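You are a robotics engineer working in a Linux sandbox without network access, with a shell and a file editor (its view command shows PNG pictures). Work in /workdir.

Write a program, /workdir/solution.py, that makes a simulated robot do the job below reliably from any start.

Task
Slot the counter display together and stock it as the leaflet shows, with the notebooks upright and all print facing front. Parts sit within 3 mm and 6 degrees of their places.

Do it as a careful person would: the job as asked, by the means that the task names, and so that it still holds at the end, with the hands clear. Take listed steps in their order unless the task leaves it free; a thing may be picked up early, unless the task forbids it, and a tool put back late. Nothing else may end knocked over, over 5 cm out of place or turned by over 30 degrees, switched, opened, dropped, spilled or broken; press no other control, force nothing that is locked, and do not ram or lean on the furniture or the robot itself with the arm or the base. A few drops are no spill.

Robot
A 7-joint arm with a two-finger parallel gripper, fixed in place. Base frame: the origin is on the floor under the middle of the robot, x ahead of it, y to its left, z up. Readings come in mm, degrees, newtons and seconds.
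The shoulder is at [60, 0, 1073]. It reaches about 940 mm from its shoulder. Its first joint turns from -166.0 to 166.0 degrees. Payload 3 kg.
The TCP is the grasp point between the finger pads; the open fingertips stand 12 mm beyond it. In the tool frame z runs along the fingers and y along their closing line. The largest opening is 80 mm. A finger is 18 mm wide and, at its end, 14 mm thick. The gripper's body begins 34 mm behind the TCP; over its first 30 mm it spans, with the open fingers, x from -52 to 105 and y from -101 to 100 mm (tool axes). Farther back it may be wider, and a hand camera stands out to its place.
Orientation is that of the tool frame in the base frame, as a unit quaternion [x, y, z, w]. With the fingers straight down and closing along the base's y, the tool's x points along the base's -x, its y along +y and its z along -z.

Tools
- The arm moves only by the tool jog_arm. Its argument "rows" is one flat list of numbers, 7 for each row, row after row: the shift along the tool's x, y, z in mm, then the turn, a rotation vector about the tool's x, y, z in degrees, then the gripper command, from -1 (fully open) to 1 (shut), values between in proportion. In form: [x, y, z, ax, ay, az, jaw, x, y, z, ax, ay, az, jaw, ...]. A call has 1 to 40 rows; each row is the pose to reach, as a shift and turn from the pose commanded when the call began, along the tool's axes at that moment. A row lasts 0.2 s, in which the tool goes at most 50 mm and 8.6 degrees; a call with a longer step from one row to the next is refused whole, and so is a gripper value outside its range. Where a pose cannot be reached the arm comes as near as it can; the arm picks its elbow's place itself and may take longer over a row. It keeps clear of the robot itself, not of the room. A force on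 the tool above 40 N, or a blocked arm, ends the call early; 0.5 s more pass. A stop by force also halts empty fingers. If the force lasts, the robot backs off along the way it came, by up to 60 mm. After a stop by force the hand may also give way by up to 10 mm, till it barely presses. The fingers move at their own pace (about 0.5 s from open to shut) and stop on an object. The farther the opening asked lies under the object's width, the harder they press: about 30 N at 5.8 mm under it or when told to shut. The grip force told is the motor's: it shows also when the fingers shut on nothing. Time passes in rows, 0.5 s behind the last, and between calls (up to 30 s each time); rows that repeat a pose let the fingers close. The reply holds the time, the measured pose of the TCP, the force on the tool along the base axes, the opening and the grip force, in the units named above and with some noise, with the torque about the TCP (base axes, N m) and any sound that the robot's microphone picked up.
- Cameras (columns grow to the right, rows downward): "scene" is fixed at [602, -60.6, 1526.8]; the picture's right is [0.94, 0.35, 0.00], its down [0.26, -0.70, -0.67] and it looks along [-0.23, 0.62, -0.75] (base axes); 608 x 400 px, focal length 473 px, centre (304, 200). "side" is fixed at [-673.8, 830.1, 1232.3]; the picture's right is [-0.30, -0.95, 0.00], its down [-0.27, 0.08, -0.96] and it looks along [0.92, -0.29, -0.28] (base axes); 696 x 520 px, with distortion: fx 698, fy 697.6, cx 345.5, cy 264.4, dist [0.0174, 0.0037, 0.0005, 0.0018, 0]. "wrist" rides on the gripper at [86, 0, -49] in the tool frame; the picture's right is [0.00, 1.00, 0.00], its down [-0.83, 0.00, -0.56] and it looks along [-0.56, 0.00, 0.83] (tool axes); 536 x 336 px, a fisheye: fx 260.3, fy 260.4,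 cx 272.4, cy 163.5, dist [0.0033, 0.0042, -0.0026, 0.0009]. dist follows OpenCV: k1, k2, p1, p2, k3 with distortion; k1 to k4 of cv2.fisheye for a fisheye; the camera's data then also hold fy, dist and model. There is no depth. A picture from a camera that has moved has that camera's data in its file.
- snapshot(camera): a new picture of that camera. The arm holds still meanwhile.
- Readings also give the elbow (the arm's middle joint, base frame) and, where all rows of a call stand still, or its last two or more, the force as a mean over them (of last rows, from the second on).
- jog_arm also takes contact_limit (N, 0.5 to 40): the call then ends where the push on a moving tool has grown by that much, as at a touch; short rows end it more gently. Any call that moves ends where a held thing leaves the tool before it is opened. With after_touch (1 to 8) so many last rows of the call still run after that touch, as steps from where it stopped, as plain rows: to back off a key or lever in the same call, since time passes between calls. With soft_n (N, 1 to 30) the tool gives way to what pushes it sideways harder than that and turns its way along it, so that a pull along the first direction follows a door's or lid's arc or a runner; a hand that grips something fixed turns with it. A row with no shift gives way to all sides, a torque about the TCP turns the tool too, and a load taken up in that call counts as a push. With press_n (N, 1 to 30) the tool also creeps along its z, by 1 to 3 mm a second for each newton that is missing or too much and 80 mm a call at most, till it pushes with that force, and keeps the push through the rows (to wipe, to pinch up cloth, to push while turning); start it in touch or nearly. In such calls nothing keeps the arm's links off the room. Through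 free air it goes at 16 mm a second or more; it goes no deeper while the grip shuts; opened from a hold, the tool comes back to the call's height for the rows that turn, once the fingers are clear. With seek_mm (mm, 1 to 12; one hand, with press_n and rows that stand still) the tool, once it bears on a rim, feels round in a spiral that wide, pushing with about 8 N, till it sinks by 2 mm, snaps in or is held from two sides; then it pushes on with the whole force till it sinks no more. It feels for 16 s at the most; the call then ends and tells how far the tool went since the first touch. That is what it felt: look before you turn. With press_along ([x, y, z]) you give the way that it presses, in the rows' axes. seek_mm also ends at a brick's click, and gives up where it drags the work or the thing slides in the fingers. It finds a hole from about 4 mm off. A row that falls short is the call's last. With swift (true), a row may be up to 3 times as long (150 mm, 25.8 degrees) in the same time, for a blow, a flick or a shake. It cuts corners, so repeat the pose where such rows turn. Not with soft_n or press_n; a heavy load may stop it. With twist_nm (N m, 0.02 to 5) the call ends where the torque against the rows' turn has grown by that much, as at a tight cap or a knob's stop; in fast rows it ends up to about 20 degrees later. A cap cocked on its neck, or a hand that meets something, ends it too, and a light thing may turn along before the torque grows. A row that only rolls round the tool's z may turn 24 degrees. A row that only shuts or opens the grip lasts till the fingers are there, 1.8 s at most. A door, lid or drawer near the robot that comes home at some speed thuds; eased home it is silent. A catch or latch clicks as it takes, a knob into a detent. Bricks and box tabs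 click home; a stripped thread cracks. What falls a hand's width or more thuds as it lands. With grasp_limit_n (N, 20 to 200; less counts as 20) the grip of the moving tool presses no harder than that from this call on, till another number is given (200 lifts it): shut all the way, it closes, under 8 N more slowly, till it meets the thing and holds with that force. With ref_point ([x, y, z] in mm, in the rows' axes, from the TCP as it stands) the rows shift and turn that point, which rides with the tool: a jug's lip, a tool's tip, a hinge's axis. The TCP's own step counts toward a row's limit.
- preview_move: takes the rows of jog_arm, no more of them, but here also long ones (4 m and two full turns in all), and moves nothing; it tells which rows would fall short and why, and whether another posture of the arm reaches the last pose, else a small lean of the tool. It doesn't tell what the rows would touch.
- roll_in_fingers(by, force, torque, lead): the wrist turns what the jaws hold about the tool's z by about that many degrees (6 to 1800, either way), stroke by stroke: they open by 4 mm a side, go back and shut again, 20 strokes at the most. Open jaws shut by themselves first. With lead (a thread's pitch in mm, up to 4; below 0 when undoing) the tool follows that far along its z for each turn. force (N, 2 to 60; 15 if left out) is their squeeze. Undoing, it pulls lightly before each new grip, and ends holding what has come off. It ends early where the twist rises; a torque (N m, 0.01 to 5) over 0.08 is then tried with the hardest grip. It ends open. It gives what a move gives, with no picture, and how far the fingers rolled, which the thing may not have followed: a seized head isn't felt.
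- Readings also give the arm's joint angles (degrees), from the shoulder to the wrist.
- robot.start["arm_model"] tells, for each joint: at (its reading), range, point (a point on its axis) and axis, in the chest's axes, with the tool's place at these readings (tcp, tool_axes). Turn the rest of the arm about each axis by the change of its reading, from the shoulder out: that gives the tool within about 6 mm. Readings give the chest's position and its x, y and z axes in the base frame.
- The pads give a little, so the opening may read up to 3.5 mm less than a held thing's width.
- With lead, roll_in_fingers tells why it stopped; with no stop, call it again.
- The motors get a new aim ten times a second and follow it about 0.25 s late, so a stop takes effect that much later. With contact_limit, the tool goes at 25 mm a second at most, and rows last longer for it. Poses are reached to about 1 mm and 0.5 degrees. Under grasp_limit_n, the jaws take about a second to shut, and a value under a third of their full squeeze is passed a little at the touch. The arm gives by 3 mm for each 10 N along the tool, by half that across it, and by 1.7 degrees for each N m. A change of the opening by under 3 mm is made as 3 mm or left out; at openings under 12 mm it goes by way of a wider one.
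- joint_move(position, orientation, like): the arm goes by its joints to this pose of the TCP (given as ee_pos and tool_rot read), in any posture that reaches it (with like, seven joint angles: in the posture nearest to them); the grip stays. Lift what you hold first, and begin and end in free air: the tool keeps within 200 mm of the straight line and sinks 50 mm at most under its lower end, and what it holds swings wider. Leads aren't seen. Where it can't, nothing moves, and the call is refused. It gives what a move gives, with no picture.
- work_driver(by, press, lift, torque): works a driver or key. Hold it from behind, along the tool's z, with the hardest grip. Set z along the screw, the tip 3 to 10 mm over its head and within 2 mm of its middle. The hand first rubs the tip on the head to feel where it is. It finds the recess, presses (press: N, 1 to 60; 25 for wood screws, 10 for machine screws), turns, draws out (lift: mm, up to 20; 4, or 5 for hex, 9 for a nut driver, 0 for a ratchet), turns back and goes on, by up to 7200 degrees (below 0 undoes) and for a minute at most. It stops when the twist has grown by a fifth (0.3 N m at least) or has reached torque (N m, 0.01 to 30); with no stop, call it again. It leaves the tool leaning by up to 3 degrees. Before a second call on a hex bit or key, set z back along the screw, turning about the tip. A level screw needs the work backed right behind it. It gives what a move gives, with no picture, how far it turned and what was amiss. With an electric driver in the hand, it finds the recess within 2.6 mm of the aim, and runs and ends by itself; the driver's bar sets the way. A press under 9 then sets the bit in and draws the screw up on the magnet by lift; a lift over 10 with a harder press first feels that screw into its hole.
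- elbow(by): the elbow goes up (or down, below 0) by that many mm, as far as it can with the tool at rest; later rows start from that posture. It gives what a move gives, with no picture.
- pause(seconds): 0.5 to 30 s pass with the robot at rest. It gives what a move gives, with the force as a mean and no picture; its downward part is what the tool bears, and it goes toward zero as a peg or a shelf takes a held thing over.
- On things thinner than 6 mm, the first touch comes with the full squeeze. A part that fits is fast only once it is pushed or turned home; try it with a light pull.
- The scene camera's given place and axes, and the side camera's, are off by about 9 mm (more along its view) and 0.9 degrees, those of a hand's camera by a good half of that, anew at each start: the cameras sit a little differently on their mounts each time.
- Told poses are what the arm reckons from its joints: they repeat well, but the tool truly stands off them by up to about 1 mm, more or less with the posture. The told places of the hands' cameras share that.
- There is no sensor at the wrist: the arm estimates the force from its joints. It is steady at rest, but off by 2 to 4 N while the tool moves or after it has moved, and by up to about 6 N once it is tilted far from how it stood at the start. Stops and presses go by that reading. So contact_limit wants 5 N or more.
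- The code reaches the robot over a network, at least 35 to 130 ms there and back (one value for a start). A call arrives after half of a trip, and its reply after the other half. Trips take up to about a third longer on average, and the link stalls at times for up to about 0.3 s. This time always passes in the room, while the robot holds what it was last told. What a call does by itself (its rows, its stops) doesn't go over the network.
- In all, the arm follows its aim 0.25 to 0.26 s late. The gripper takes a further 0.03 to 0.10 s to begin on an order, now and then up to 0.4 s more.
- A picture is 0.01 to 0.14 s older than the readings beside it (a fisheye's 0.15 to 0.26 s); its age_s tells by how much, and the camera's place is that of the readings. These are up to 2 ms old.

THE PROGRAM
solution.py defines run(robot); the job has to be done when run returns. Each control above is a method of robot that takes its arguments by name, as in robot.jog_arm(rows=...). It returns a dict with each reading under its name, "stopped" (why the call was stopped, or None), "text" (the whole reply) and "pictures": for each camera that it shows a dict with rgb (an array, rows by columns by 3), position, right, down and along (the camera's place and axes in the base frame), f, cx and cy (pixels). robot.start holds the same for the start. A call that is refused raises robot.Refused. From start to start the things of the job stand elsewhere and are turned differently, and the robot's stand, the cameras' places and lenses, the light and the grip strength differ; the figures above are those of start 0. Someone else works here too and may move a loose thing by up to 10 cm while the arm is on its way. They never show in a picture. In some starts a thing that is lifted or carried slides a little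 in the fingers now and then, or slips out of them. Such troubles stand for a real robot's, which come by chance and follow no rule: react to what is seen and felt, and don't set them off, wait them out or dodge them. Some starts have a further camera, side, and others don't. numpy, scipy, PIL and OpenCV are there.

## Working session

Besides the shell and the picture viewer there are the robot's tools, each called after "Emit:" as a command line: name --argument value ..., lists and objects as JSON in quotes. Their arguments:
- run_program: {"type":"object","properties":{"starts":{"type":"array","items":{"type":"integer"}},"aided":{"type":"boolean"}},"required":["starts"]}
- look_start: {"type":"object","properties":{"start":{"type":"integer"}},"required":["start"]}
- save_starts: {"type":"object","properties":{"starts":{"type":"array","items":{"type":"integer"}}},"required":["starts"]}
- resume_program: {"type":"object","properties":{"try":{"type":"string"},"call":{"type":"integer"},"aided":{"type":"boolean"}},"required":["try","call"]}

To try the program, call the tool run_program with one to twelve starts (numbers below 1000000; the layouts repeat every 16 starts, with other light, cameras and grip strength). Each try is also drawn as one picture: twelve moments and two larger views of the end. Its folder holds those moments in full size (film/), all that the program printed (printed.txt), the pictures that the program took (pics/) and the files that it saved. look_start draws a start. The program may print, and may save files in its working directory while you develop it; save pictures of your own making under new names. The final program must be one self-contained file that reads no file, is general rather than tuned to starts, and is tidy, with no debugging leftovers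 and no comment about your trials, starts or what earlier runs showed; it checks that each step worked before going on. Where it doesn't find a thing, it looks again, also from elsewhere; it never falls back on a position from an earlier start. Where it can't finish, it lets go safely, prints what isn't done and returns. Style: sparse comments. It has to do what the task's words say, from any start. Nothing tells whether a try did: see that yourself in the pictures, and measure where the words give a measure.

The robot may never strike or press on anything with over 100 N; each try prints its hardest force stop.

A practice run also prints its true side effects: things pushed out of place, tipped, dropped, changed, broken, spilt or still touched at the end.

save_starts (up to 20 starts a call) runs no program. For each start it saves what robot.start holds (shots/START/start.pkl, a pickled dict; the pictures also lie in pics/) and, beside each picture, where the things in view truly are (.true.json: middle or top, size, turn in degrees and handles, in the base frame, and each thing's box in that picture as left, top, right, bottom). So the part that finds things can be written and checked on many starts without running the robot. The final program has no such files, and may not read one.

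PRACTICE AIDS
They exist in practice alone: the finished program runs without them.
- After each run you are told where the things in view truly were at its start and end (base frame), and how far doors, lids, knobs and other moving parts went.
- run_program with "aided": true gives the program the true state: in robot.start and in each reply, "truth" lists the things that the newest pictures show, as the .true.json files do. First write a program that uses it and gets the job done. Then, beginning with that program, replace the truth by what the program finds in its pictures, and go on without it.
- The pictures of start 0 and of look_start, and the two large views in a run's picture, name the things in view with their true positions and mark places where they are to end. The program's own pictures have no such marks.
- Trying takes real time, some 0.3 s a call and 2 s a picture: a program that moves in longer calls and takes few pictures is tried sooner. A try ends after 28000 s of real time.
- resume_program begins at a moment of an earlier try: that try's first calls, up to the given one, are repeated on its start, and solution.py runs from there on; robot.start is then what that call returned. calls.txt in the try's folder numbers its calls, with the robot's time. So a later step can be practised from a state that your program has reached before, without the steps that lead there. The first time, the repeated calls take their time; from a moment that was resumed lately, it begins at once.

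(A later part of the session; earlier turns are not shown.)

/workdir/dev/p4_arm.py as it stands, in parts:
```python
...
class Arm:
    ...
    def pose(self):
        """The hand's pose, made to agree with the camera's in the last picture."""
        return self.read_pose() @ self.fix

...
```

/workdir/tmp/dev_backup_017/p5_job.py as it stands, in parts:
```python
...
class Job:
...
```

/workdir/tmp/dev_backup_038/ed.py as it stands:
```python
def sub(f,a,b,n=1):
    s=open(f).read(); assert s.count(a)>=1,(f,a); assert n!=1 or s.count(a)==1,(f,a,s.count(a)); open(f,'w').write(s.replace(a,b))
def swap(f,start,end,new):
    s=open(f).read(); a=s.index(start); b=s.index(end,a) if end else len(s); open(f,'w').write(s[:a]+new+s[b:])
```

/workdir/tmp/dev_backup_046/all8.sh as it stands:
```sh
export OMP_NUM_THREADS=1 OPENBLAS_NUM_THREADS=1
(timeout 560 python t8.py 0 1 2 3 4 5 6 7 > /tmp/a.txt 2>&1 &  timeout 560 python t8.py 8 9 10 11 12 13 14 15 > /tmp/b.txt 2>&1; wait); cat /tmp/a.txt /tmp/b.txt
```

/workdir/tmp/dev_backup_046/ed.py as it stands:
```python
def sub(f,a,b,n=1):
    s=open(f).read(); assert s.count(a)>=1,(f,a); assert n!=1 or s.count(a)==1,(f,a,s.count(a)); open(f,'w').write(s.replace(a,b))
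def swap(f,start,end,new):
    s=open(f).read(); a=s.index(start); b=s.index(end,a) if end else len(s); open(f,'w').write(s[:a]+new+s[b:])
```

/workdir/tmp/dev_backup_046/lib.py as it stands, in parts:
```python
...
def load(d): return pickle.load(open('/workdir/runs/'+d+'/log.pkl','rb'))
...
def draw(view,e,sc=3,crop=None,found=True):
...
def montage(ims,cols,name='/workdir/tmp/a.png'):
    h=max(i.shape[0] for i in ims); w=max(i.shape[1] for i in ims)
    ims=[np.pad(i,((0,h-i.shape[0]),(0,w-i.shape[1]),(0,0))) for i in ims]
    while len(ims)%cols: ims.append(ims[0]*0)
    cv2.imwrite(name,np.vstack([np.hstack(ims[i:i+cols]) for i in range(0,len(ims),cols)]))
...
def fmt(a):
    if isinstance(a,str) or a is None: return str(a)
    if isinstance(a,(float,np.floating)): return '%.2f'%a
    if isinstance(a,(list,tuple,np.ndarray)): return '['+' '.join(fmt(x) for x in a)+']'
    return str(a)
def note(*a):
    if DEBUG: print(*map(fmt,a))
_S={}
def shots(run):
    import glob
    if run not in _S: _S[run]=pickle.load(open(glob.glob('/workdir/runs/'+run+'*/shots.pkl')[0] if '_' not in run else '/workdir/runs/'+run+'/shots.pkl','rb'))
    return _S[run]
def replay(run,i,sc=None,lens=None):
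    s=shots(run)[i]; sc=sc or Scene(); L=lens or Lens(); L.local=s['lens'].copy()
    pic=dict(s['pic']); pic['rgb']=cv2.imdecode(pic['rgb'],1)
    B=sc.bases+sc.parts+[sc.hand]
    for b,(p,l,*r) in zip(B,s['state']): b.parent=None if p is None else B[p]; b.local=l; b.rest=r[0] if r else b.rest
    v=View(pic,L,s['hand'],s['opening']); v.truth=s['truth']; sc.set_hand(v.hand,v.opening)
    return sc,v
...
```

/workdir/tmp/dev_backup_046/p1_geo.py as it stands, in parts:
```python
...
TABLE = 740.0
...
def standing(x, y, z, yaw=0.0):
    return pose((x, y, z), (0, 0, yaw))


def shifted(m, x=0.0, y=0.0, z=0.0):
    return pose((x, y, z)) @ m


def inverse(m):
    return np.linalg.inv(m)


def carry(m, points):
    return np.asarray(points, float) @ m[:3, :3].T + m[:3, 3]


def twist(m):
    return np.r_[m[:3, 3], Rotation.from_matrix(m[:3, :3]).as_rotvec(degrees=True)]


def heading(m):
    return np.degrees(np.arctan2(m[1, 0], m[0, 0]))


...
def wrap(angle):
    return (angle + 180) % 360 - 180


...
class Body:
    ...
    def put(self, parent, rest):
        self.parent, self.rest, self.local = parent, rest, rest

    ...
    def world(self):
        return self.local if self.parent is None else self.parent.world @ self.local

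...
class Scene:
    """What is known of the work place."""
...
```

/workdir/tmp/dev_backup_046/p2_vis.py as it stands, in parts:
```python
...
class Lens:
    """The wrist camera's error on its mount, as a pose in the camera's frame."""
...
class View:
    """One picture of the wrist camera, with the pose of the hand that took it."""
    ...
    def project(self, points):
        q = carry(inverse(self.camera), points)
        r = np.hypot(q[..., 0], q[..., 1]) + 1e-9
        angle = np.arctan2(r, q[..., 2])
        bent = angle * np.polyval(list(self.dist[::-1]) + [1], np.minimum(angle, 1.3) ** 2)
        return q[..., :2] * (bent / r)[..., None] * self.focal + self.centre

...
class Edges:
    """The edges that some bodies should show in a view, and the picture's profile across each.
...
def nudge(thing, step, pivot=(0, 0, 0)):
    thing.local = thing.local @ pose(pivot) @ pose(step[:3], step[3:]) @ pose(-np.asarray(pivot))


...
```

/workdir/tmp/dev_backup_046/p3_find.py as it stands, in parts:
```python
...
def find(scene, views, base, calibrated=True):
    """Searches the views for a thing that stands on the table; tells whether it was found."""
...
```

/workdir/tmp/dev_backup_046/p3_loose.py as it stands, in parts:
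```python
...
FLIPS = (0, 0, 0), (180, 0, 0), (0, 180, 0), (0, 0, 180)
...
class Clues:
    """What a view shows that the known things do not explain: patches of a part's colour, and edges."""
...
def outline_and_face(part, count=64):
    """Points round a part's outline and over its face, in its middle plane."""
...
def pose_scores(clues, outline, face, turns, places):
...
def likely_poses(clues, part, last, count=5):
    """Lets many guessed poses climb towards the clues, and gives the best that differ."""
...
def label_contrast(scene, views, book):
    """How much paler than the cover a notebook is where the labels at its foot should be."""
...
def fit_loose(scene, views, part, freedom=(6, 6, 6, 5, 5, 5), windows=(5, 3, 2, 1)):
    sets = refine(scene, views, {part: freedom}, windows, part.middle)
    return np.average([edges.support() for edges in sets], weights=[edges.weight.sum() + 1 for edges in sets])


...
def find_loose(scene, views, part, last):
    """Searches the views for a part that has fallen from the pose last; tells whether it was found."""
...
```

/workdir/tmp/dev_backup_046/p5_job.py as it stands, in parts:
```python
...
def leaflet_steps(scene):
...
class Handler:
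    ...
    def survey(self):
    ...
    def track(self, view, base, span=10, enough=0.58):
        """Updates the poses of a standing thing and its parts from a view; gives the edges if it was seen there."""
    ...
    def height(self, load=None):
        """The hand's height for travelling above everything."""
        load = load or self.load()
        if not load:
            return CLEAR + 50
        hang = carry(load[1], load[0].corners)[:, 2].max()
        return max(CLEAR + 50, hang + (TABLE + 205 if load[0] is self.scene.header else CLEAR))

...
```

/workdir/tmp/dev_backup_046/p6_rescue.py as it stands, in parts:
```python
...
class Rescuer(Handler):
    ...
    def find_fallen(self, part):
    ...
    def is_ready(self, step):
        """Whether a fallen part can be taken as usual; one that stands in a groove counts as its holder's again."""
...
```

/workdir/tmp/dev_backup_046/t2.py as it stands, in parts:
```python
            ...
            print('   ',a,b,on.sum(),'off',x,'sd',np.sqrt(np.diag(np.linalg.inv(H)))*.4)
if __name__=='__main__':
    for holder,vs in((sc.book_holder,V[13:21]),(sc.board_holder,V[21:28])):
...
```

```bash
cd /workdir/runs/048_start3024; ls pics | tr '\n' ' ' | cut -c1-1500; echo; tail -32 calls.txt | tr '\n' ';'; cat /workdir/dev/show.py
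```

```text
000_scene.json 000_scene.png 000_side.json 000_side.png 000_wrist.json 000_wrist.png 006_wrist.json 006_wrist.png 008_wrist.json 008_wrist.png 011_wrist.json 011_wrist.png 013_wrist.json 013_wrist.png 017_wrist.json 017_wrist.png 020_wrist.json 020_wrist.png 025_wrist.json 025_wrist.png 031_wrist.json 031_wrist.png 033_wrist.json 033_wrist.png 044_wrist.json 044_wrist.png 046_wrist.json 046_wrist.png 060_wrist.json 060_wrist.png 067_wrist.json 067_wrist.png 070_wrist.json 070_wrist.png 082_wrist.json 082_wrist.png 085_wrist.json 085_wrist.png 095_wrist.json 095_wrist.png 097_wrist.json 097_wrist.png 109_wrist.json 109_wrist.png 114_wrist.json 114_wrist.png 116_wrist.json 116_wrist.png 126_wrist.json 126_wrist.png 128_wrist.json 128_wrist.png 139_wrist.json 139_wrist.png 145_wrist.json 145_wrist.png 147_wrist.json 147_wrist.png 157_wrist.json 157_wrist.png 160_wrist.json 160_wrist.png 164_wrist.json 164_wrist.png 168_wrist.json 168_wrist.png 173_wrist.json 173_wrist.png 176_wrist.json 176_wrist.png 178_wrist.json 178_wrist.png 

114 261.6 s elbow;115 261.6 s snapshot;116 265.4 s jog_arm;117 265.4 s snapshot;118 266.8 s jog_arm;119 269.4 s jog_arm;120 270.7 s jog_arm;121 272.4 s jog_arm;122 273.6 s jog_arm;123 276.4 s jog_arm;124 281.4 s jog_arm;125 283.1 s jog_arm;126 283.2 s snapshot;127 284.3 s jog_arm;128 287.9 s jog_arm;129 287.9 s snapshot;130 289.1 s jog_arm;131 292.7 s jog_arm;132 292.7 s snapshot;133 293.9 s jog_arm;134 297.5 s jog_arm;135 298.5 s elbow;136 298.5 s snapshot;137 307.9 s jog_arm;138 312.9 s jog_arm;139 317.6 s jog_arm;140 317.7 s snapshot;141 322.5 s jog_arm;142 324.4 s jog_arm;143 324.5 s snapshot;144 327.2 s jog_arm;145 327.3 s snapshot;# show.py RUN i[,i..] [raw] : pictures with the model's edges
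from lib import *
import lib; lib.DEBUG=False
run=sys.argv[1]; ims=[]; ii=[int(i) for i in sys.argv[2].split(',')]; k=3 if len(ii)==1 else 2 if len(ii)<5 else 1
for i in ii:
    sc,v=replay(run,i)
    if 'fit' in sys.argv:
        b=min([b for b in sc.bases[:3] if b.local is not None],key=lambda b:np.linalg.norm(b.world[:2,3]-v.hand[:2,3])); refine(sc,[v],{b:FLAT})
    e=None if 'raw' in sys.argv else Edges(sc,v,[b for b in sc.known() if b is not sc.hand],3)
    im=draw(v,e,k); cv2.putText(im,str(i),(5,20),0,.7,(0,255,255),2); ims.append(im)
montage(ims,1 if len(ii)==1 else 2 if len(ii)<5 else 3)
```

View /workdir/runs/048_start3024/film.png

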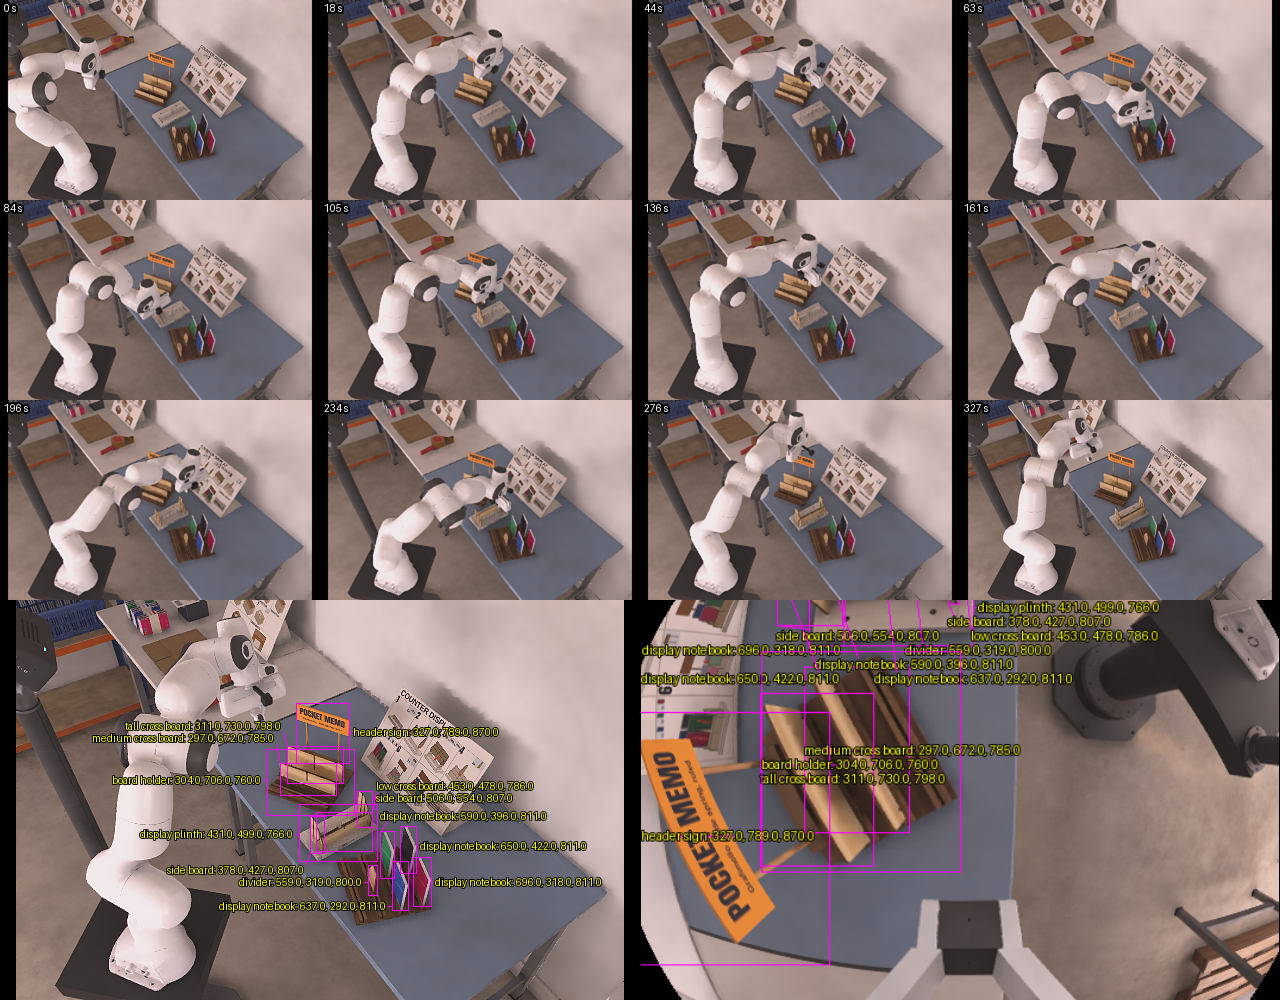

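```bash
cd /workdir/dev; cat lib.py; cat /workdir/runs/048_start3024/pics/157_wrist.json | cut -c1-600; ls *.py *.txt | tr '\n' ' '
```

```text
import pickle,os,sys,time
D=os.path.dirname(os.path.abspath(__file__))
for f in sorted(os.listdir(D)):
    if f[0]=='p' and f[1].isdigit() and f.endswith('.py'): exec(compile(open(D+'/'+f).read(),f,'exec'))
np.set_printoptions(precision=2,suppress=True,linewidth=200)
def load(d): return pickle.load(open('/workdir/runs/'+d+'/log.pkl','rb'))
def things(l):
    T=l['truth']; return T['things'] if isinstance(T,dict) else T
def hand_of(l):
    m=np.eye(4); m[:3,:3]=Rotation.from_quat(l['q']).as_matrix(); m[:3,3]=l['p']; return m
def set_truth(sc,T):
    for t in T:
        c=t['centre']; P=standing(c[0],c[1],TABLE,t['yaw'])
        if t['name']=='display plinth': sc.plinth.local=P
        if t['name']=='divider': sc.book_holder.local=P@standing(0,35,0)
        if t['name']=='medium cross board': sc.board_holder.local=P@standing(0,35,0)
def draw(view,e,sc=3,crop=None,found=True):
    im=cv2.resize(view.image.astype(np.uint8)[...,::-1],None,fx=sc,fy=sc,interpolation=cv2.INTER_CUBIC)
    if e is not None:
        f,s=e.match(1.0); sh=e.shifts()
        for uv,n,a,b,c in zip(e.uv,e.normal,f,s,sh):
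            p=(uv+n*c+.5)*sc-.5
            col=(0,255,0) if b>.25 and abs(a-c)<.9 else (0,0,255)
            cv2.circle(im,(int(p[0]*16),int(p[1]*16)),16,col,-1,cv2.LINE_AA,4)
    im=im[::-1,::-1]
    if crop: im=im[crop[1]*sc:crop[3]*sc,crop[0]*sc:crop[2]*sc]
    return np.ascontiguousarray(im)
def montage(ims,cols,name='/workdir/tmp/a.png'):
    h=max(i.shape[0] for i in ims); w=max(i.shape[1] for i in ims)
    ims=[np.pad(i,((0,h-i.shape[0]),(0,w-i.shape[1]),(0,0))) for i in ims]
    while len(ims)%cols: ims.append(ims[0]*0)
    cv2.imwrite(name,np.vstack([np.hstack(ims[i:i+cols]) for i in range(0,len(ims),cols)]))
def unproject(v,uv):
    q=(uv-v.centre)/v.focal; r=np.linalg.norm(q,axis=1)+1e-9; a=r.copy()
    for _ in range(4): a=r/np.polyval(list(v.dist[::-1])+[1],a**2)
    return np.c_[q/r[:,None]*np.sin(a)[:,None],np.cos(a)]@v.camera[:3,:3].T
RUNS=[d for d in sorted(os.listdir('/workdir/runs')) if d[:3] in('006','007') and os.path.exists('/workdir/runs/'+d+'/log.pkl')]
DEBUG=True
def fmt(a):
    if isinstance(a,str) or a is None: return str(a)
    if isinstance(a,(float,np.floating)): return '%.2f'%a
    if isinstance(a,(list,tuple,np.ndarray)): return '['+' '.join(fmt(x) for x in a)+']'
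    return str(a)
def note(*a):
    if DEBUG: print(*map(fmt,a))
_S={}
def shots(run):
    import glob
    if run not in _S: _S[run]=pickle.load(open(glob.glob('/workdir/runs/'+run+'*/shots.pkl')[0] if '_' not in run else '/workdir/runs/'+run+'/shots.pkl','rb'))
    return _S[run]
def replay(run,i,sc=None,lens=None):
    s=shots(run)[i]; sc=sc or Scene(); L=lens or Lens(); L.local=s['lens'].copy()
    pic=dict(s['pic']); pic['rgb']=cv2.imdecode(pic['rgb'],1)
    B=sc.bases+sc.parts+[sc.hand]
    for b,(p,l,*r) in zip(B,s['state']): b.parent=None if p is None else B[p]; b.local=l; b.rest=r[0] if r else b.rest
    v=View(pic,L,s['hand'],s['opening']); v.truth=s['truth']; sc.set_hand(v.hand,v.opening)
    return sc,v
def true_off(sc,v,b):
    T=v.truth['things'] if isinstance(v.truth,dict) else v.truth
    name={"plinth":"display plinth","header":"header sign"}.get(b.name,"display notebook" if "notebook" in b.name else b.name)
    mine=[t for t in T if t['name']==name]
    if not mine: return np.full(3,np.nan)
    mid=(b.corners.min(0)+b.corners.max(0))/2
    if 'notebook' in b.name: mid[0]=0
    c=carry(b.world,mid); t=min(mine,key=lambda t:np.linalg.norm(t['centre']-c))
    return t['centre']-c
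class J0(Job):
    def __init__(s,sc): s.scene=sc
{"position": [137.4, 712.0, 1105.0], "right": [0.24, 0.9708, -0.0032], "down": [0.8671, -0.2128, 0.4504], "along": [0.4366, -0.1109, -0.8928], "f": 260.3, "cx": 272.4, "cy": 163.5, "fy": 260.4, "dist": [0.0033, 0.0042, -0.0026, 0.0009], "model": "fisheye", "age_s": 0.218}
build.py ed.py endcheck.py hooks.txt k1.py layouts.txt lib.py lint.py mkres.py o1.txt o2.txt p1_geo.py p2_vis.py p3_find.py p3_loose.py p4_arm.py p5_job.py p6_rescue.py p7_run.py resume.txt show.py summ.py t1.py t10.py t11.py t12.py t13.py t14.py t15.py t16.py t17.py t2.py t20.py t21.py t22.py t23.py t24.py t25.py t26.py t27.py t28.py t29.py t3.py t30.py t31.py t32.py t33.py t34.py t35.py t36.py t4.py t40.py t41.py t42.py t43.py t44.py t45.py t46.py t5.py t6.py t7.py t8.py t9.py top.py x1.txt x10.txt x11.txt x2.txt x3.txt x4.txt x5.txt x6.txt x7.txt x8.txt x8a.txt x8b.txt x9.txt 
```

```bash
cd /workdir/dev; cat > off.py <<'EOF'
# offline reconstruction from the pictures of a final-build run
from lib import *
import json,glob
def pics(run):
    out={}
    for f in sorted(glob.glob('/workdir/runs/%s/pics/*_wrist.json'%run)):
        p=json.load(open(f)); p['rgb']=cv2.imread(f[:-4]+'png')[...,::-1].copy(); out[int(os.path.basename(f).split('_')[0])]=p
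    return out
def told(p): return View(p,Lens(),None,0).told
class FakeArm:
    def __init__(s,P,mount): s.P,s.lens,s.mount,s.held,s.opening,s.last_held=P,Lens(),mount,None,80,None; s.queue=[]
    def view(s,k,opening=None):
        v=View(s.P[k],s.lens,None,s.opening if opening is None else opening); v.hand=v.told@inverse(s.mount); v.read=v.hand; s.pose=v.hand; return v
    def look(s): return s.view(s.queue.pop(0))
    def grip(s,o): pass
MOUNT0=pose((86,0,-49)); MOUNT0[:3,:3]=np.array([[0,1,0],[-0.83,0,-0.56],[-0.56,0,0.83]]).T; u,_,vt=np.linalg.svd(MOUNT0[:3,:3]); MOUNT0[:3,:3]=u@vt
def make(run):
    P=pics(run); j=Job.__new__(Job); j.scene=Scene(); j.arm=FakeArm(P,shots('047_start3021')[-1]['mount']); j.steps=leaflet_steps(j.scene)
    j.homes={p:(p.parent,p.rest) for p in j.scene.parts}; j.homes[j.scene.boards[2]]=j.homes[j.scene.boards[0]]
    j.dragged,j.done,j.sure_hold,j.doubted,j.tried,j.views={},[],True,np.eye(4),[],[]
    sc=json.load(open('/workdir/runs/%s/pics/000_scene.json'%run))
    j.robot=type('R',(),{'start':{'pictures':{'scene':sc}}})
    j.arm.queue=[k for k in P if k>0]; j.look_from=lambda h: j.arm.look(); j.height=Job.height.__get__(j)
    j.survey(); return j
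EOF
cat > t50.py <<'EOF'
from off import *
j=make('048_start3024'); sc,arm=j.scene,j.arm
print(arm.queue)
for b in sc.bases: print(b.name,twist(b.world) if b.local is not None else None)
for st in j.steps[:3]: st.part.put(sc.plinth,st.seat); j.done.append(st.part)
v=arm.view(139,13); print(find(sc,[v],sc.plinth),twist(sc.plinth.world))
for k in (145,147): j.track(arm.view(k,25),sc.board_holder)
step=j.steps[3]; part=step.part; home=part.world.copy(); print(twist(home))
arm.opening=0
for dz in (5,20,45):
    arm.last_held=shifted(home,z=dz); part.put(None,None); arm.queue=[157,160,164,168]
    try: j.find_fallen(part)
    except IndexError: print('more views wanted')
    print(dz,twist(inverse(home)@part.world), j.is_ready(step))
    montage([draw(v,Edges(sc,v,[part],3),1) for v in j.views],2)
EOF
python t50.py
```

```text
find plinth [[0.92 0.75] [0.57 0.75] [0.92 0.71] [0.39 0.70] [0.57 0.69] [0.92 0.69] [0.39 0.67] [0.50 0.66]]
lens [-1.97 1.81 8.98 0.06 0.49 -0.36] [[0.92 0.98] [0.95 0.98] [0.94 0.97] [0.99 0.97]]
found plinth [445.63 517.81 44.59]
find book holder [[0.82 0.66] [0.50 0.59] [0.26 0.55] [0.82 0.52] [0.29 0.52] [0.18 0.50] [0.29 0.50] [0.82 0.50]]
found book holder [593.15 333.13 -65.66]
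find board holder [[0.75 0.76] [0.76 0.71] [0.15 0.70] [0.18 0.69] [0.36 0.67] [0.16 0.67] [0.27 0.67] [0.22 0.67]]
found board holder [305.54 705.07 -15.67]
find leaflet [[0.96 0.77] [0.55 0.75] [0.63 0.75] [0.63 0.73] [0.96 0.73] [0.59 0.72] [0.14 0.72] [0.63 0.71]]
found leaflet [609.34 700.03 -44.88]
[31, 33, 44, 46, 60, 67, 70, 82, 85, 95, 97, 109, 114, 116, 126, 128, 139, 145, 147, 157, 160, 164, 168, 173, 176, 178]
plinth [445.63 517.81 740.     0.    -0.    44.59]
book holder [593.15 333.13 740.    -0.     0.   -65.66]
board holder [305.54 705.07 740.    -0.    -0.   -15.67]
leaflet [609.34 700.03 740.    -0.     0.   -44.88]
find plinth [[0.55 0.64] [0.23 0.53] [0.31 0.53] [0.20 0.51] [0.25 0.51] [0.28 0.49] [0.23 0.49] [0.18 0.47]]
True [433.64 499.2  740.    -0.     0.    44.94]
track board holder [1.05 0.90 -0.18] 0.78 1086 [0.64 0.78 0.96 0.81]
track board holder [-0.52 -0.24 0.02] 0.76 905 [0.67 0.73 0.96 0.43]
[296.53 671.94 748.03  -0.17  -0.   -15.84]
track plinth [-0.18 -0.64 -0.08] 0.72 362 [0.85 0.66 0.16 0.59]
track board holder [-0.22 0.05 -0.01] 0.68 922 [0.62 0.80 0.73]
track board holder [-0.23 0.05 -0.01] 0.68 922 [0.62 0.80 0.73]
fit 0.50 0.42 0 7.52 [-0.00 -0.13 0.99]
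fit 0.65 0.42 0 179.11 [0.00 0.02 -1.00]
fit 0.66 0.43 0 179.98 [-0.00 -0.02 -1.00]
fit 0.50 0.42 0 179.98 [0.00 0.13 0.99]
loose 0.83 0.66 [-0.00 -0.00 -1.00] [298.99 672.04 785.50]
5 [   2.37    0.55   74.47    0.   -179.97   -0.26] False
track plinth [0.00 -0.00 -0.00] 0.72 362 [0.85 0.66 0.16 0.59]
track board holder [-0.00 0.00 -0.00] 0.68 922 [0.62 0.80 0.73]
track board holder [-0.00 0.00 -0.00] 0.68 922 [0.62 0.80 0.73]
fit 0.82 0.42 0 1.24 [0.00 -0.02 1.00]
fit 0.66 0.42 0 179.15 [0.00 0.02 -1.00]
fit 0.65 0.43 0 179.99 [-0.00 -0.02 -1.00]
fit 0.82 0.42 0 179.98 [-0.00 0.02 1.00]
fit 0.38 0.33 0 179.81 [0.00 -0.70 -0.71]
fit 0.43 0.33 0 179.79 [0.01 0.70 0.71]
fit 0.43 0.33 0 44.44 [-0.01 -0.70 0.71]
fit 0.38 0.33 0 135.46 [-0.00 0.70 -0.71]
loose 1.03 0.82 [0.00 -0.02 1.00] [298.74 671.20 785.66]
20 [ 2.34 -1.02  0.64 -1.24  0.01 -0.02] True
track plinth [0.00 -0.00 0.00] 0.72 362 [0.85 0.66 0.16 0.59]
track board holder [0.00 -0.00 0.00] 0.68 922 [0.62 0.80 0.73]
track board holder [0.00 -0.00 0.00] 0.68 922 [0.62 0.80 0.73]
fit 0.82 0.42 0 1.24 [0.00 -0.02 1.00]
fit 0.66 0.42 0 179.15 [0.00 0.02 -1.00]
fit 0.66 0.43 0 179.99 [-0.00 -0.02 -1.00]
fit 0.82 0.42 0 179.98 [-0.00 0.02 1.00]
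loose 1.03 0.82 [0.00 -0.02 1.00] [298.74 671.20 785.66]
45 [ 2.33 -1.02  0.64 -1.24  0.01 -0.02] True
```

```bash
cd /workdir/dev; grep -l "find_loose" t*.py; for f in $(grep -l "find_loose" t*.py | tail -2); do echo "## $f"; cat $f; done; grep -n "def find_loose" -A32 p3_loose.py; grep -n "def find_fallen" -A26 p6_rescue.py; nproc
```

```text
t25.py
t27.py
t28.py
t29.py
t42.py
## t29.py
from t24 import *
import lib
for k in map(int,sys.argv[1].split(',')):
    sc,views,part,p=setup(k,{})
    print(k,part.name,p,'lens',twist(views[0].lens.local), 'margin at bases',[table_margin(sc.table,b.local[:3,3]) for b in sc.bases[:3]],len(sc.table))
    print([Edges(sc,v,[sc.plinth],3).support() for v in views])
    lib.DEBUG=True
    print(find_loose(sc,views,part,pose(p)))
    lib.DEBUG=False
## t42.py
# worlds from the ends of runs: t42.py RUN... -> /workdir/tmp/worlds2.pkl
from lib import *
import lib,pickle; lib.DEBUG=False
try: W=pickle.load(open('/workdir/tmp/worlds2.pkl','rb'))
except Exception: W={}
for run in sys.argv[1:]:
    S=shots(run); sc,v=replay(run,len(S)-1); sc.table=S[-1]['table']; B=sc.bases+sc.parts
    part=[p for p in sc.parts if p.parent is None][0]
    if part.local is None:
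        views=[replay(run,j,Scene(),v.lens)[1] for j in range(len(S)-4,len(S))]
        print(find_loose(sc,views,part,S[-1]['last_held']))
    print(run,part.name,part.local[2,:3],true_off(sc,v,part))
    W[run[-3:]]=dict(state=[(B.index(b.parent) if b.parent else None,b.local,b.rest) for b in B],part=B.index(part),table=sc.table,done=S[-1]['done'])
pickle.dump(W,open('/workdir/tmp/worlds2.pkl','wb'))
217:def find_loose(scene, views, part, last):
218-    """Searches the views for a part that has fallen from the pose last; tells whether it was found."""
219-    part.put(None, None)
220-    outline, face = outline_and_face(part)
221-    clues, fits = [Clues(scene, view, part) for view in views], []
222-    for guess in likely_poses(clues, part, last):
223-        for flip in FLIPS:
224-            part.local = guess
225-            nudge(part, (0, 0, 0, *flip), (outline.min(0) + outline.max(0)) / 2)
226-            support = fit_loose(scene, views, part)
227-            score = pose_scores(clues, outline, face, part.local[None, :3, :3], part.local[None, :3, 3])[0]
228-            labels = label_contrast(scene, views, part) if part in scene.notebooks else 0
229-            turned = np.linalg.norm(twist(inverse(last) @ part.local)[3:])
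230-            sunk = max(TABLE - 6 - carry(part.local, part.corners)[:, 2].min(), 0)
231-            note("fit", support, score, labels, turned, part.local[2, :3])  #D
232-            doubt = turned / 5000 + sunk / 40 + 0.5 * (score < 0.15)  # a low score: the edges are those of known things
233-            fits.append((support + score / 2 + np.clip(labels, -0.4, 0.4) / 2 - doubt, support, part.local))
234-        value, support, part.local = max(fits, key=lambda fit: fit[0])
235-        if value > 1.2 and support > 0.7:
236-            break
237-    if value < 0.65 or support < 0.55:
238-        part.local = None
239-        return False
240-    settle(scene, views, part, support)
241-    note("loose", value, support, part.local[2, :3], carry(part.local, part.middle))  #D
242-    return True
169:    def find_fallen(self, part):
170-        expected = part.local is not None
171-        last = part.world if expected else self.arm.last_held
172-        centre = carry(last, part.middle)
173-        self.arm.last_held = last
174-        for turn, out in ((0, 0), (0, -110), (14, 0), (-14, 0), (0, 110)):
175-            spot = polar(bearing(centre) + turn, radius(centre) + out, TABLE)
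176-            part.put(None, None)
177-            self.views = self.look_round(spot)
178-            self.recheck(self.views)
179-            if expected:
180-                part.local, expected = last, False
181-                support = fit_loose(self.scene, self.views, part)
182-                note("expected", support, twist(inverse(last) @ part.local))  #D
183-                if support > 0.72:
184-                    return settle(self.scene, self.views, part, support)
185-            if find_loose(self.scene, self.views, part, shifted(last, *(spot - centre)[:2])):
186-                found = carry(part.world, part.middle)
187-                if np.linalg.norm((found - spot)[:2]) > 70:
188-                    self.views = self.look_round(found)
189-                    settle(self.scene, self.views, part, fit_loose(self.scene, self.views, part))
190-                return
191-        raise Lost(f"the {part.name} has fallen and is nowhere to be seen")
192-
193-    def survey_edge(self):
194-        """Measures the table's front edge from above the table, where its side does not show."""
195-        edge, lo, hi = self.scene.table
2
```

```bash
cd /workdir/dev; cat > strip.py <<'EOF'
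# strip.py RUN : the first pictures taken after each slip (recognised by shut empty fingers is not possible: give numbers)
import sys,glob,cv2,numpy as np,os
fs=sorted(glob.glob('/workdir/runs/%s/pics/*_wrist.png'%sys.argv[1]),key=lambda f:int(os.path.basename(f).split('_')[0]))
a,b=int(sys.argv[2]),int(sys.argv[3]); ims=[]
for k,f in list(enumerate(fs))[a:b]:
    im=cv2.resize(cv2.imread(f)[::-1,::-1],None,fx=.45,fy=.45,interpolation=cv2.INTER_AREA).copy(); cv2.putText(im,'%d:%s'%(k,os.path.basename(f).split('_')[0]),(3,14),0,.45,(0,255,255),1); ims.append(im)
while len(ims)%6: ims.append(ims[0]*0)
cv2.imwrite('/workdir/tmp/a.png',np.vstack([np.hstack(ims[i:i+6]) for i in range(0,len(ims),6)]))
EOF
python strip.py 048_start3026 8 50
```

```text
(no output)
```

View /workdir/tmp/a.png

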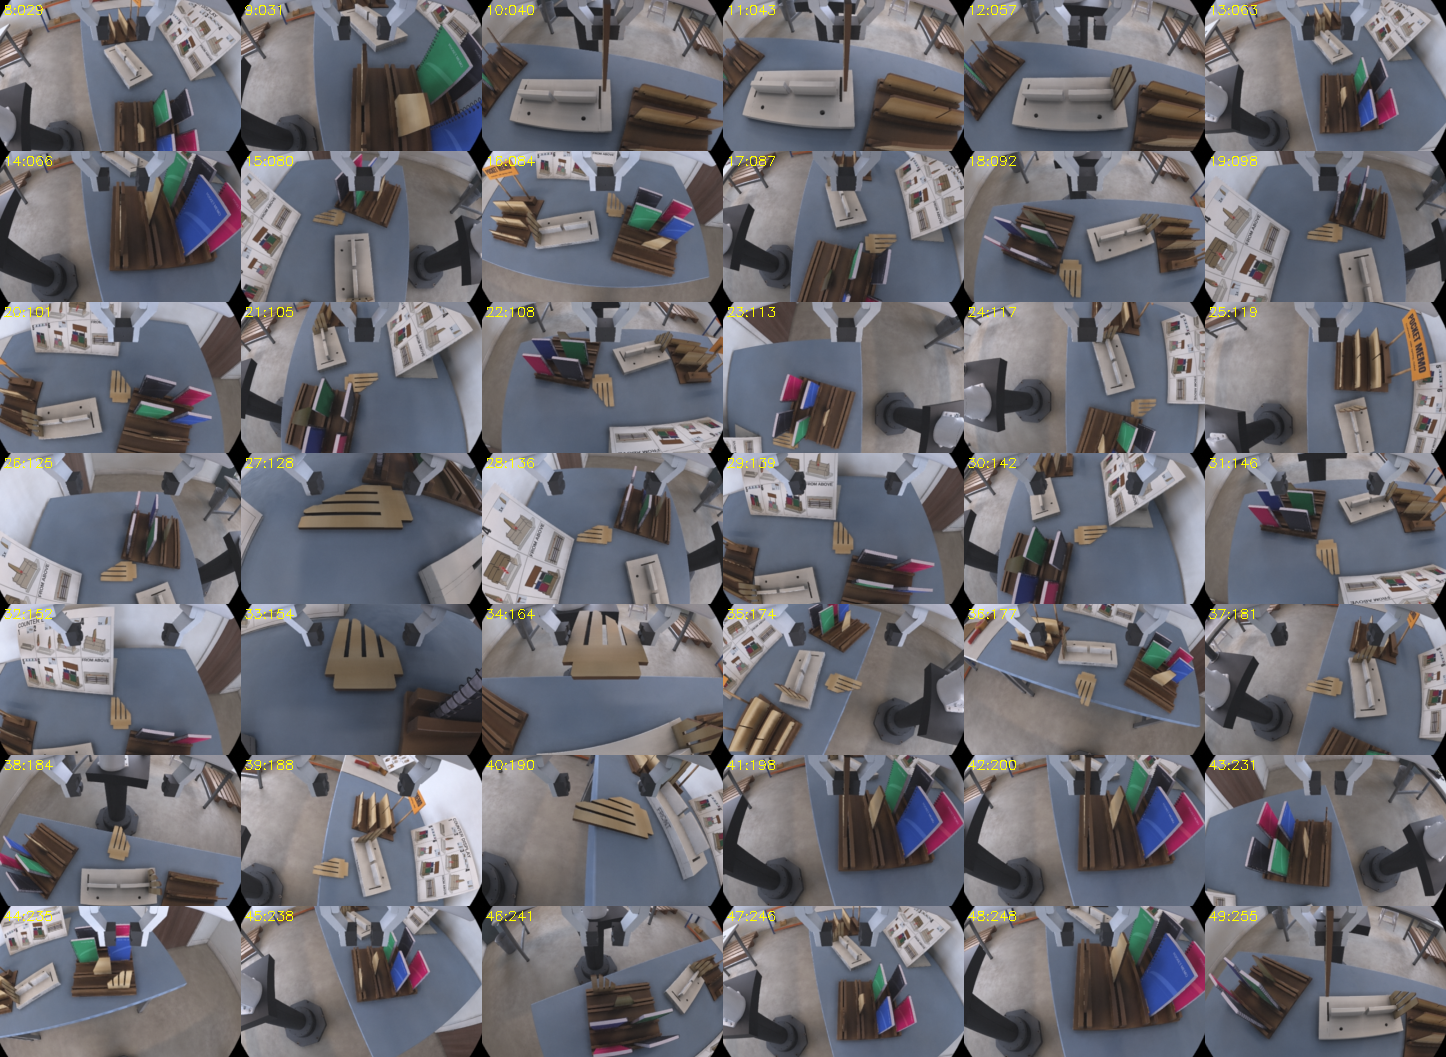

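```bash
cd /workdir/dev; cat > bench_mk.py <<'EOF'
from lib import *
import lib,glob,re; lib.DEBUG=False
C=[]
for d in sorted(glob.glob('/workdir/runs/03[45689]_*')+glob.glob('/workdir/runs/04[0234]_*')):
    run=os.path.basename(d)
    if not os.path.exists(d+'/shots.pkl'): continue
    S=pickle.load(open(d+'/shots.pkl','rb')); last=None; part=None; first=False
    if not S or not S[-1]['truth']: continue
    for l in open(d+'/notes.txt'):
        w=l.split()
        if not w: continue
        if w[0]=='look': last=int(w[1])
        if w[0]=='trouble' and 'slipped' in l: first=True
        if w[0]=='loose':
            s=S[last]; idx=[i for i,(p,loc,*r) in enumerate(s['state']) if 4<=i<15 and loc is None]
            if len(idx)==1 and s.get('last_held') is not None and s['table'] is not None:
                C.append(dict(run=run,k=last,part=idx[0],first=first,shots=S[last-3:last+1]))
            first=False
print(len(C),sum(c['first'] for c in C)); pickle.dump(C,open('/workdir/tmp/bench.pkl','wb'))
T=C[0]['shots'][-1]['truth']; T=T['things'] if isinstance(T,dict) else T; print(T[1])
EOF
python bench_mk.py; ls -la /workdir/tmp/bench.pkl
```

```text
162 94
{'name': 'side board', 'centre': [401.0, 458.0, 807.0], 'size': [68.0, 4.0, 118.0], 'yaw': -58.0, 'tilt': 0, 'foot_top_z': [748.0, 866.0]}
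-rw-r--r-- 1 agent agent 170370335 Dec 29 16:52 /workdir/tmp/bench.pkl
```

```bash
cd /workdir/dev; cat > bench.py <<'EOF'
# bench.py TAG [cases] : the fallen-part search on saved scenes
import os; os.environ['OMP_NUM_THREADS']=os.environ['OPENBLAS_NUM_THREADS']='1'
from lib import *
import lib,multiprocessing as mp; lib.DEBUG=len(sys.argv)>2
cv2.setNumThreads(1)
C=pickle.load(open('/workdir/tmp/bench.pkl','rb'))
def setup(i):
    c=C[i]; lib._S['x_x']=c['shots']; sc,v=replay('x_x',3); sc.table=c['shots'][-1]['table']
    views=[replay('x_x',j,Scene(),v.lens)[1] for j in range(4)]
    return c,sc,views,(sc.bases+sc.parts)[c['part']]
def mid(b):
    m=b.middle.copy()
    if 'notebook' in b.name: m[0]=0
    return m
def tname(b): return {"header":"header sign"}.get(b.name,"display notebook" if "notebook" in b.name else b.name)
def truth(sc,views,part):
    for v in views[::-1]:
        T=v.truth['things'] if isinstance(v.truth,dict) else v.truth
        others=[carry(b.world,mid(b)) for b in sc.parts if b is not part and tname(b)==tname(part) and b.local is not None]
        T=[(min([np.linalg.norm(t['centre']-o) for o in others]+[99]),k,t) for k,t in enumerate(T) if t['name']==tname(part)]
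        if T and max(T)[0]>12: return max(T)[2]
def one(i):
    c,sc,views,part=setup(i); t0=time.process_time()
    j=Job.__new__(Job); j.scene=sc
    ok=find_loose(sc,views,part,c['shots'][-1]['last_held']); t=truth(sc,views,part); dt=time.process_time()-t0
    if not ok: return i,'none',None,None,None,dt,t
    if t is None: return i,'?',None,None,None,dt,t
    d=np.linalg.norm(carry(part.world,mid(part))-t['centre']); tilt=np.degrees(np.arccos(np.clip(part.world[2,2],-1,1)))-t['tilt']
    yaw=wrap(heading(part.world)-t['yaw']) if abs(part.world[2,0])<0.9 else 0
    if 'cross' in part.name: yaw=wrap(2*yaw)/2
    return i,'ok' if d<5 and abs(tilt)<6 and abs(yaw)<8 else 'BAD',d,tilt,yaw,dt,t
if __name__=='__main__':
    ii=[int(x) for x in sys.argv[2].split(',')] if len(sys.argv)>2 else range(len(C))
    R=list(map(one,ii)) if len(sys.argv)>2 else mp.Pool(2).map(one,ii,1)
    for i,s,d,tilt,yaw,dt,t in R:
        if s!='ok' or len(sys.argv)>2: print(i,C[i]['run'],C[i]['k'],'first' if C[i]['first'] else '',(Scene().bases+Scene().parts)[C[i]['part']].name,s,fmt([d,tilt,yaw]),t and (t['centre'][2],t['tilt']))
    print({s:sum(r[1]==s for r in R) for s in ('ok','BAD','none','?')},'cpu %.1f max %.1f'%(np.mean([r[5] for r in R]),max(r[5] for r in R)))
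    if len(sys.argv)==2: pickle.dump(R,open('/workdir/tmp/bench_%s.pkl'%sys.argv[1],'wb'))
EOF
time python bench.py base
```

```text
Still running in the background as job /tmp/bash_jobs.1000/2c56604ef683 (pid 16907).
```

```bash
cat /tmp/bash_jobs.1000/2c56604ef683/stdout /tmp/bash_jobs.1000/2c56604ef683/stderr
```

```text
9 035_start115 84 first header none [None None None] (21.0, 89)
17 035_start118 114 first header none [None None None] (5.0, 90)
44 038_start127 92  red notebook BAD [115.09 90.00 0.36] (811.0, 0)
50 038_start129 102  black notebook none [None None None] (1013.0, 8)
51 038_start129 106  black notebook none [None None None] (744.0, 90)
113 040_start126 73  medium cross board BAD [6.29 10.22 0.17] (784.0, 57)
120 040_start126 127  medium cross board BAD [3.55 21.23 -0.43] (784.0, 57)
143 040_start148 37 first medium cross board BAD [7.54 11.79 -0.27] (784.0, 57)
144 040_start148 52  medium cross board BAD [7.62 12.26 -0.40] (784.0, 57)
151 040_start148 118  medium cross board BAD [4.78 8.28 -0.39] (784.0, 57)
152 040_start148 136  medium cross board none [None None None] (784.0, 57)
{'ok': 151, 'BAD': 6, 'none': 5, '?': 0} cpu 5.2 max 9.4

real	9m53.776s
user	19m4.133s
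sys	0m14.218s
```

```bash
cd /workdir/dev; cat > t51.py <<'EOF'
from bench import *
import lib; lib.DEBUG=True
i=int(sys.argv[1]); c,sc,views,part=setup(i); t=truth(sc,views,part); print(t)
find_loose(sc,views,part,c['shots'][-1]['last_held']); print('in holder',twist(inverse(sc.board_holder.world)@part.world))
def crop(v,k=3):
    im=draw(v,Edges(sc,v,[part],3),k); u=v.project(np.array(t['centre'])); x,y=(536-u[0])*k,(336-u[1])*k
    return np.pad(im,((300,300),(300,300),(0,0)))[int(y+300-180):int(y+300+180),int(x+300-180):int(x+300+180)]
ims=[crop(v) for v in views]
found=part.local; best=[]
for s in (1,-1):
  for y in (0,180):
    part.local=standing(*t['centre'],t['yaw']+y)@pose(turn=(s*t['tilt'],0,0))@pose(-mid(part)); best.append((fit_loose(sc,views,part,(1,1,1,1,1,1),(2,1)),part.local))
sup,part.local=max(best,key=lambda b:b[0]); print('true support',sup,twist(inverse(sc.board_holder.world)@part.world))
ims+=[crop(v) for v in views]; print(fit_loose(sc,views,part),twist(inverse(sc.board_holder.world)@part.world))
montage(ims,4)
EOF
python t51.py 143
```

```text
{'name': 'medium cross board', 'centre': [147.0, 716.0, 784.0], 'size': [208.0, 4.0, 74.0], 'yaw': -50.0, 'tilt': 57, 'foot_top_z': [762.0, 806.0]}
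fit 0.56 0.91 0 111.29 [-0.00 -0.93 -0.36]
fit 0.74 0.91 0 68.64 [-0.01 0.93 0.36]
fit 0.74 0.91 0 179.77 [0.01 -0.93 0.36]
fit 0.56 0.91 0 179.90 [0.00 0.93 -0.36]
loose 1.19 0.74 [-0.01 0.93 0.36] [150.07 717.55 777.29]
in holder [  1.45 -37.84  23.9   -0.54 101.66 148.49]
true support 0.9729974457331826 [  1.63 -37.42  23.39 -57.14  -0.3   -0.07]
0.9705141467218205 [  1.63 -37.42  23.39 -57.16  -0.3   -0.07]
```

View /workdir/tmp/a.png

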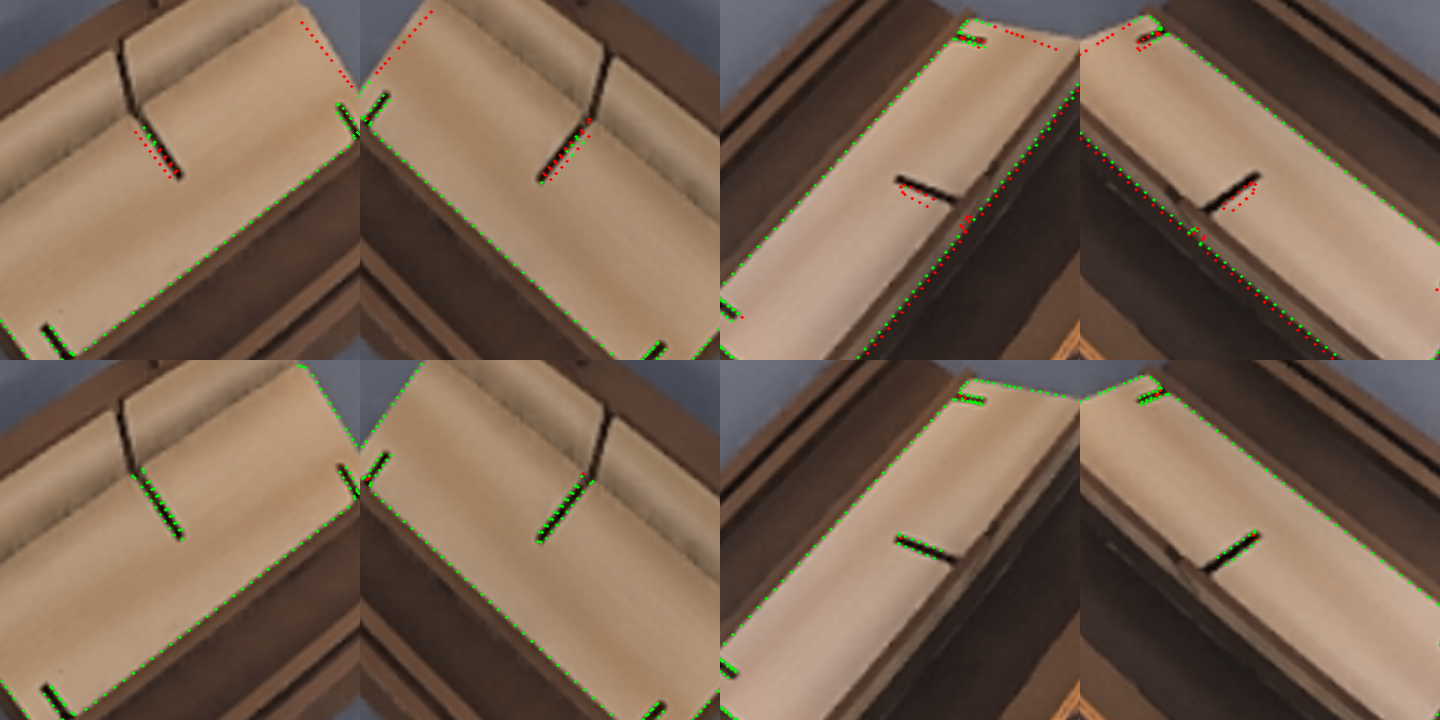

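```bash
cd /workdir/dev; python - <<'EOF'
from ed import *
swap('p3_loose.py','def find_loose(','    if value < 0.65 or support','''def find_loose(scene, views, part, last):
    """Searches the views for a part that has fallen from the pose last; tells whether it was found."""
    part.put(None, None)
    outline, face = outline_and_face(part)
    clues, fits, ends = [Clues(scene, view, part) for view in views], [], (outline.min(0), outline.max(0))
    flips = [(flip, np.mean(ends, 0)) for flip in FLIPS]
    tilts = list(itertools.product(((10, 0, 0), (-10, 0, 0), (0, 0, 8), (0, 0, -8)), ends))

    def best_after(guess, turns):
        for turn, pivot in turns:
            part.local = guess
            nudge(part, (0, 0, 0, *turn), pivot)
            support = fit_loose(scene, views, part)
            score = pose_scores(clues, outline, face, part.local[None, :3, :3], part.local[None, :3, 3])[0]
            labels = label_contrast(scene, views, part) if part in scene.notebooks else 0
            turned = np.linalg.norm(twist(inverse(last) @ part.local)[3:])
            sunk = max(TABLE - 6 - carry(part.local, part.corners)[:, 2].min(), 0)
            note("fit", support, score, labels, turned, part.local[2, :3])  #D
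            doubt = turned / 5000 + sunk / 40 + 0.5 * (score < 0.15)  # a low score: the edges are those of known things
            fits.append((support + score / 2 + np.clip(labels, -0.4, 0.4) / 2 - doubt, support, part.local))
        return max(fits, key=lambda fit: fit[0])

    for guess in likely_poses(clues, part, last):
        value, support, part.local = best_after(guess, flips)
        if value > 1.2 and support > 0.7:
            break
    before = -np.inf
    while support < 0.9 and value > before + 0.03:
        before = value
        value, support, part.local = best_after(part.local, flips + tilts)
''')
EOF
cat > t50.py <<'EOF'
from off import *
import lib; lib.DEBUG=False
j=make('048_start3024'); sc,arm=j.scene,j.arm
for st in j.steps[:3]: st.part.put(sc.plinth,st.seat); j.done.append(st.part)
v=arm.view(139,13); find(sc,[v],sc.plinth)
for k in (145,147): j.track(arm.view(k,25),sc.board_holder)
step=j.steps[3]; part=step.part; home=part.world.copy()
arm.opening=0
for dz in (2,5,8,12,20,30,45,55):
    arm.last_held=shifted(home,z=dz); part.put(None,None); arm.queue=[157,160,164,168]
    try: j.find_fallen(part)
    except IndexError: print('more views wanted')
    print(dz,twist(inverse(home)@part.world), j.is_ready(step))
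EOF
python t50.py; python bench.py x 113,120,143,144,151,152,44,50,51 | grep -v -E "^fit|^loose"
```

```text
2 [ 2.34 -1.02  0.63 -1.24  0.01 -0.02] True
5 [ 2.34 -1.02  0.64 -1.24  0.01 -0.02] True
8 [ 2.33 -1.02  0.64 -1.24  0.01 -0.02] True
12 [ 2.34 -1.02  0.64 -1.24  0.01 -0.02] True
20 [ 2.34 -1.02  0.64 -1.24  0.01 -0.02] True
30 [ 2.34 -1.02  0.64 -1.24  0.01 -0.02] True
45 [ 2.34 -1.02  0.64 -1.24  0.01 -0.02] True
55 [ 2.34 -1.02  0.64 -1.24  0.01 -0.02] True
113 040_start126 73  medium cross board ok [0.72 0.29 0.16] (784.0, 57)
120 040_start126 127  medium cross board ok [1.04 -0.21 -0.35] (784.0, 57)
143 040_start148 37 first medium cross board ok [1.17 0.17 -0.34] (784.0, 57)
144 040_start148 52  medium cross board ok [1.24 -0.18 -0.45] (784.0, 57)
151 040_start148 118  medium cross board ok [0.67 -0.20 -0.37] (784.0, 57)
152 040_start148 136  medium cross board none [None None None] (784.0, 57)
44 038_start127 92  red notebook BAD [115.09 90.00 0.36] (811.0, 0)
50 038_start129 102  black notebook none [None None None] (1013.0, 8)
51 038_start129 106  black notebook none [None None None] (744.0, 90)
{'ok': 5, 'BAD': 1, 'none': 3, '?': 0} cpu 8.9 max 11.2
```

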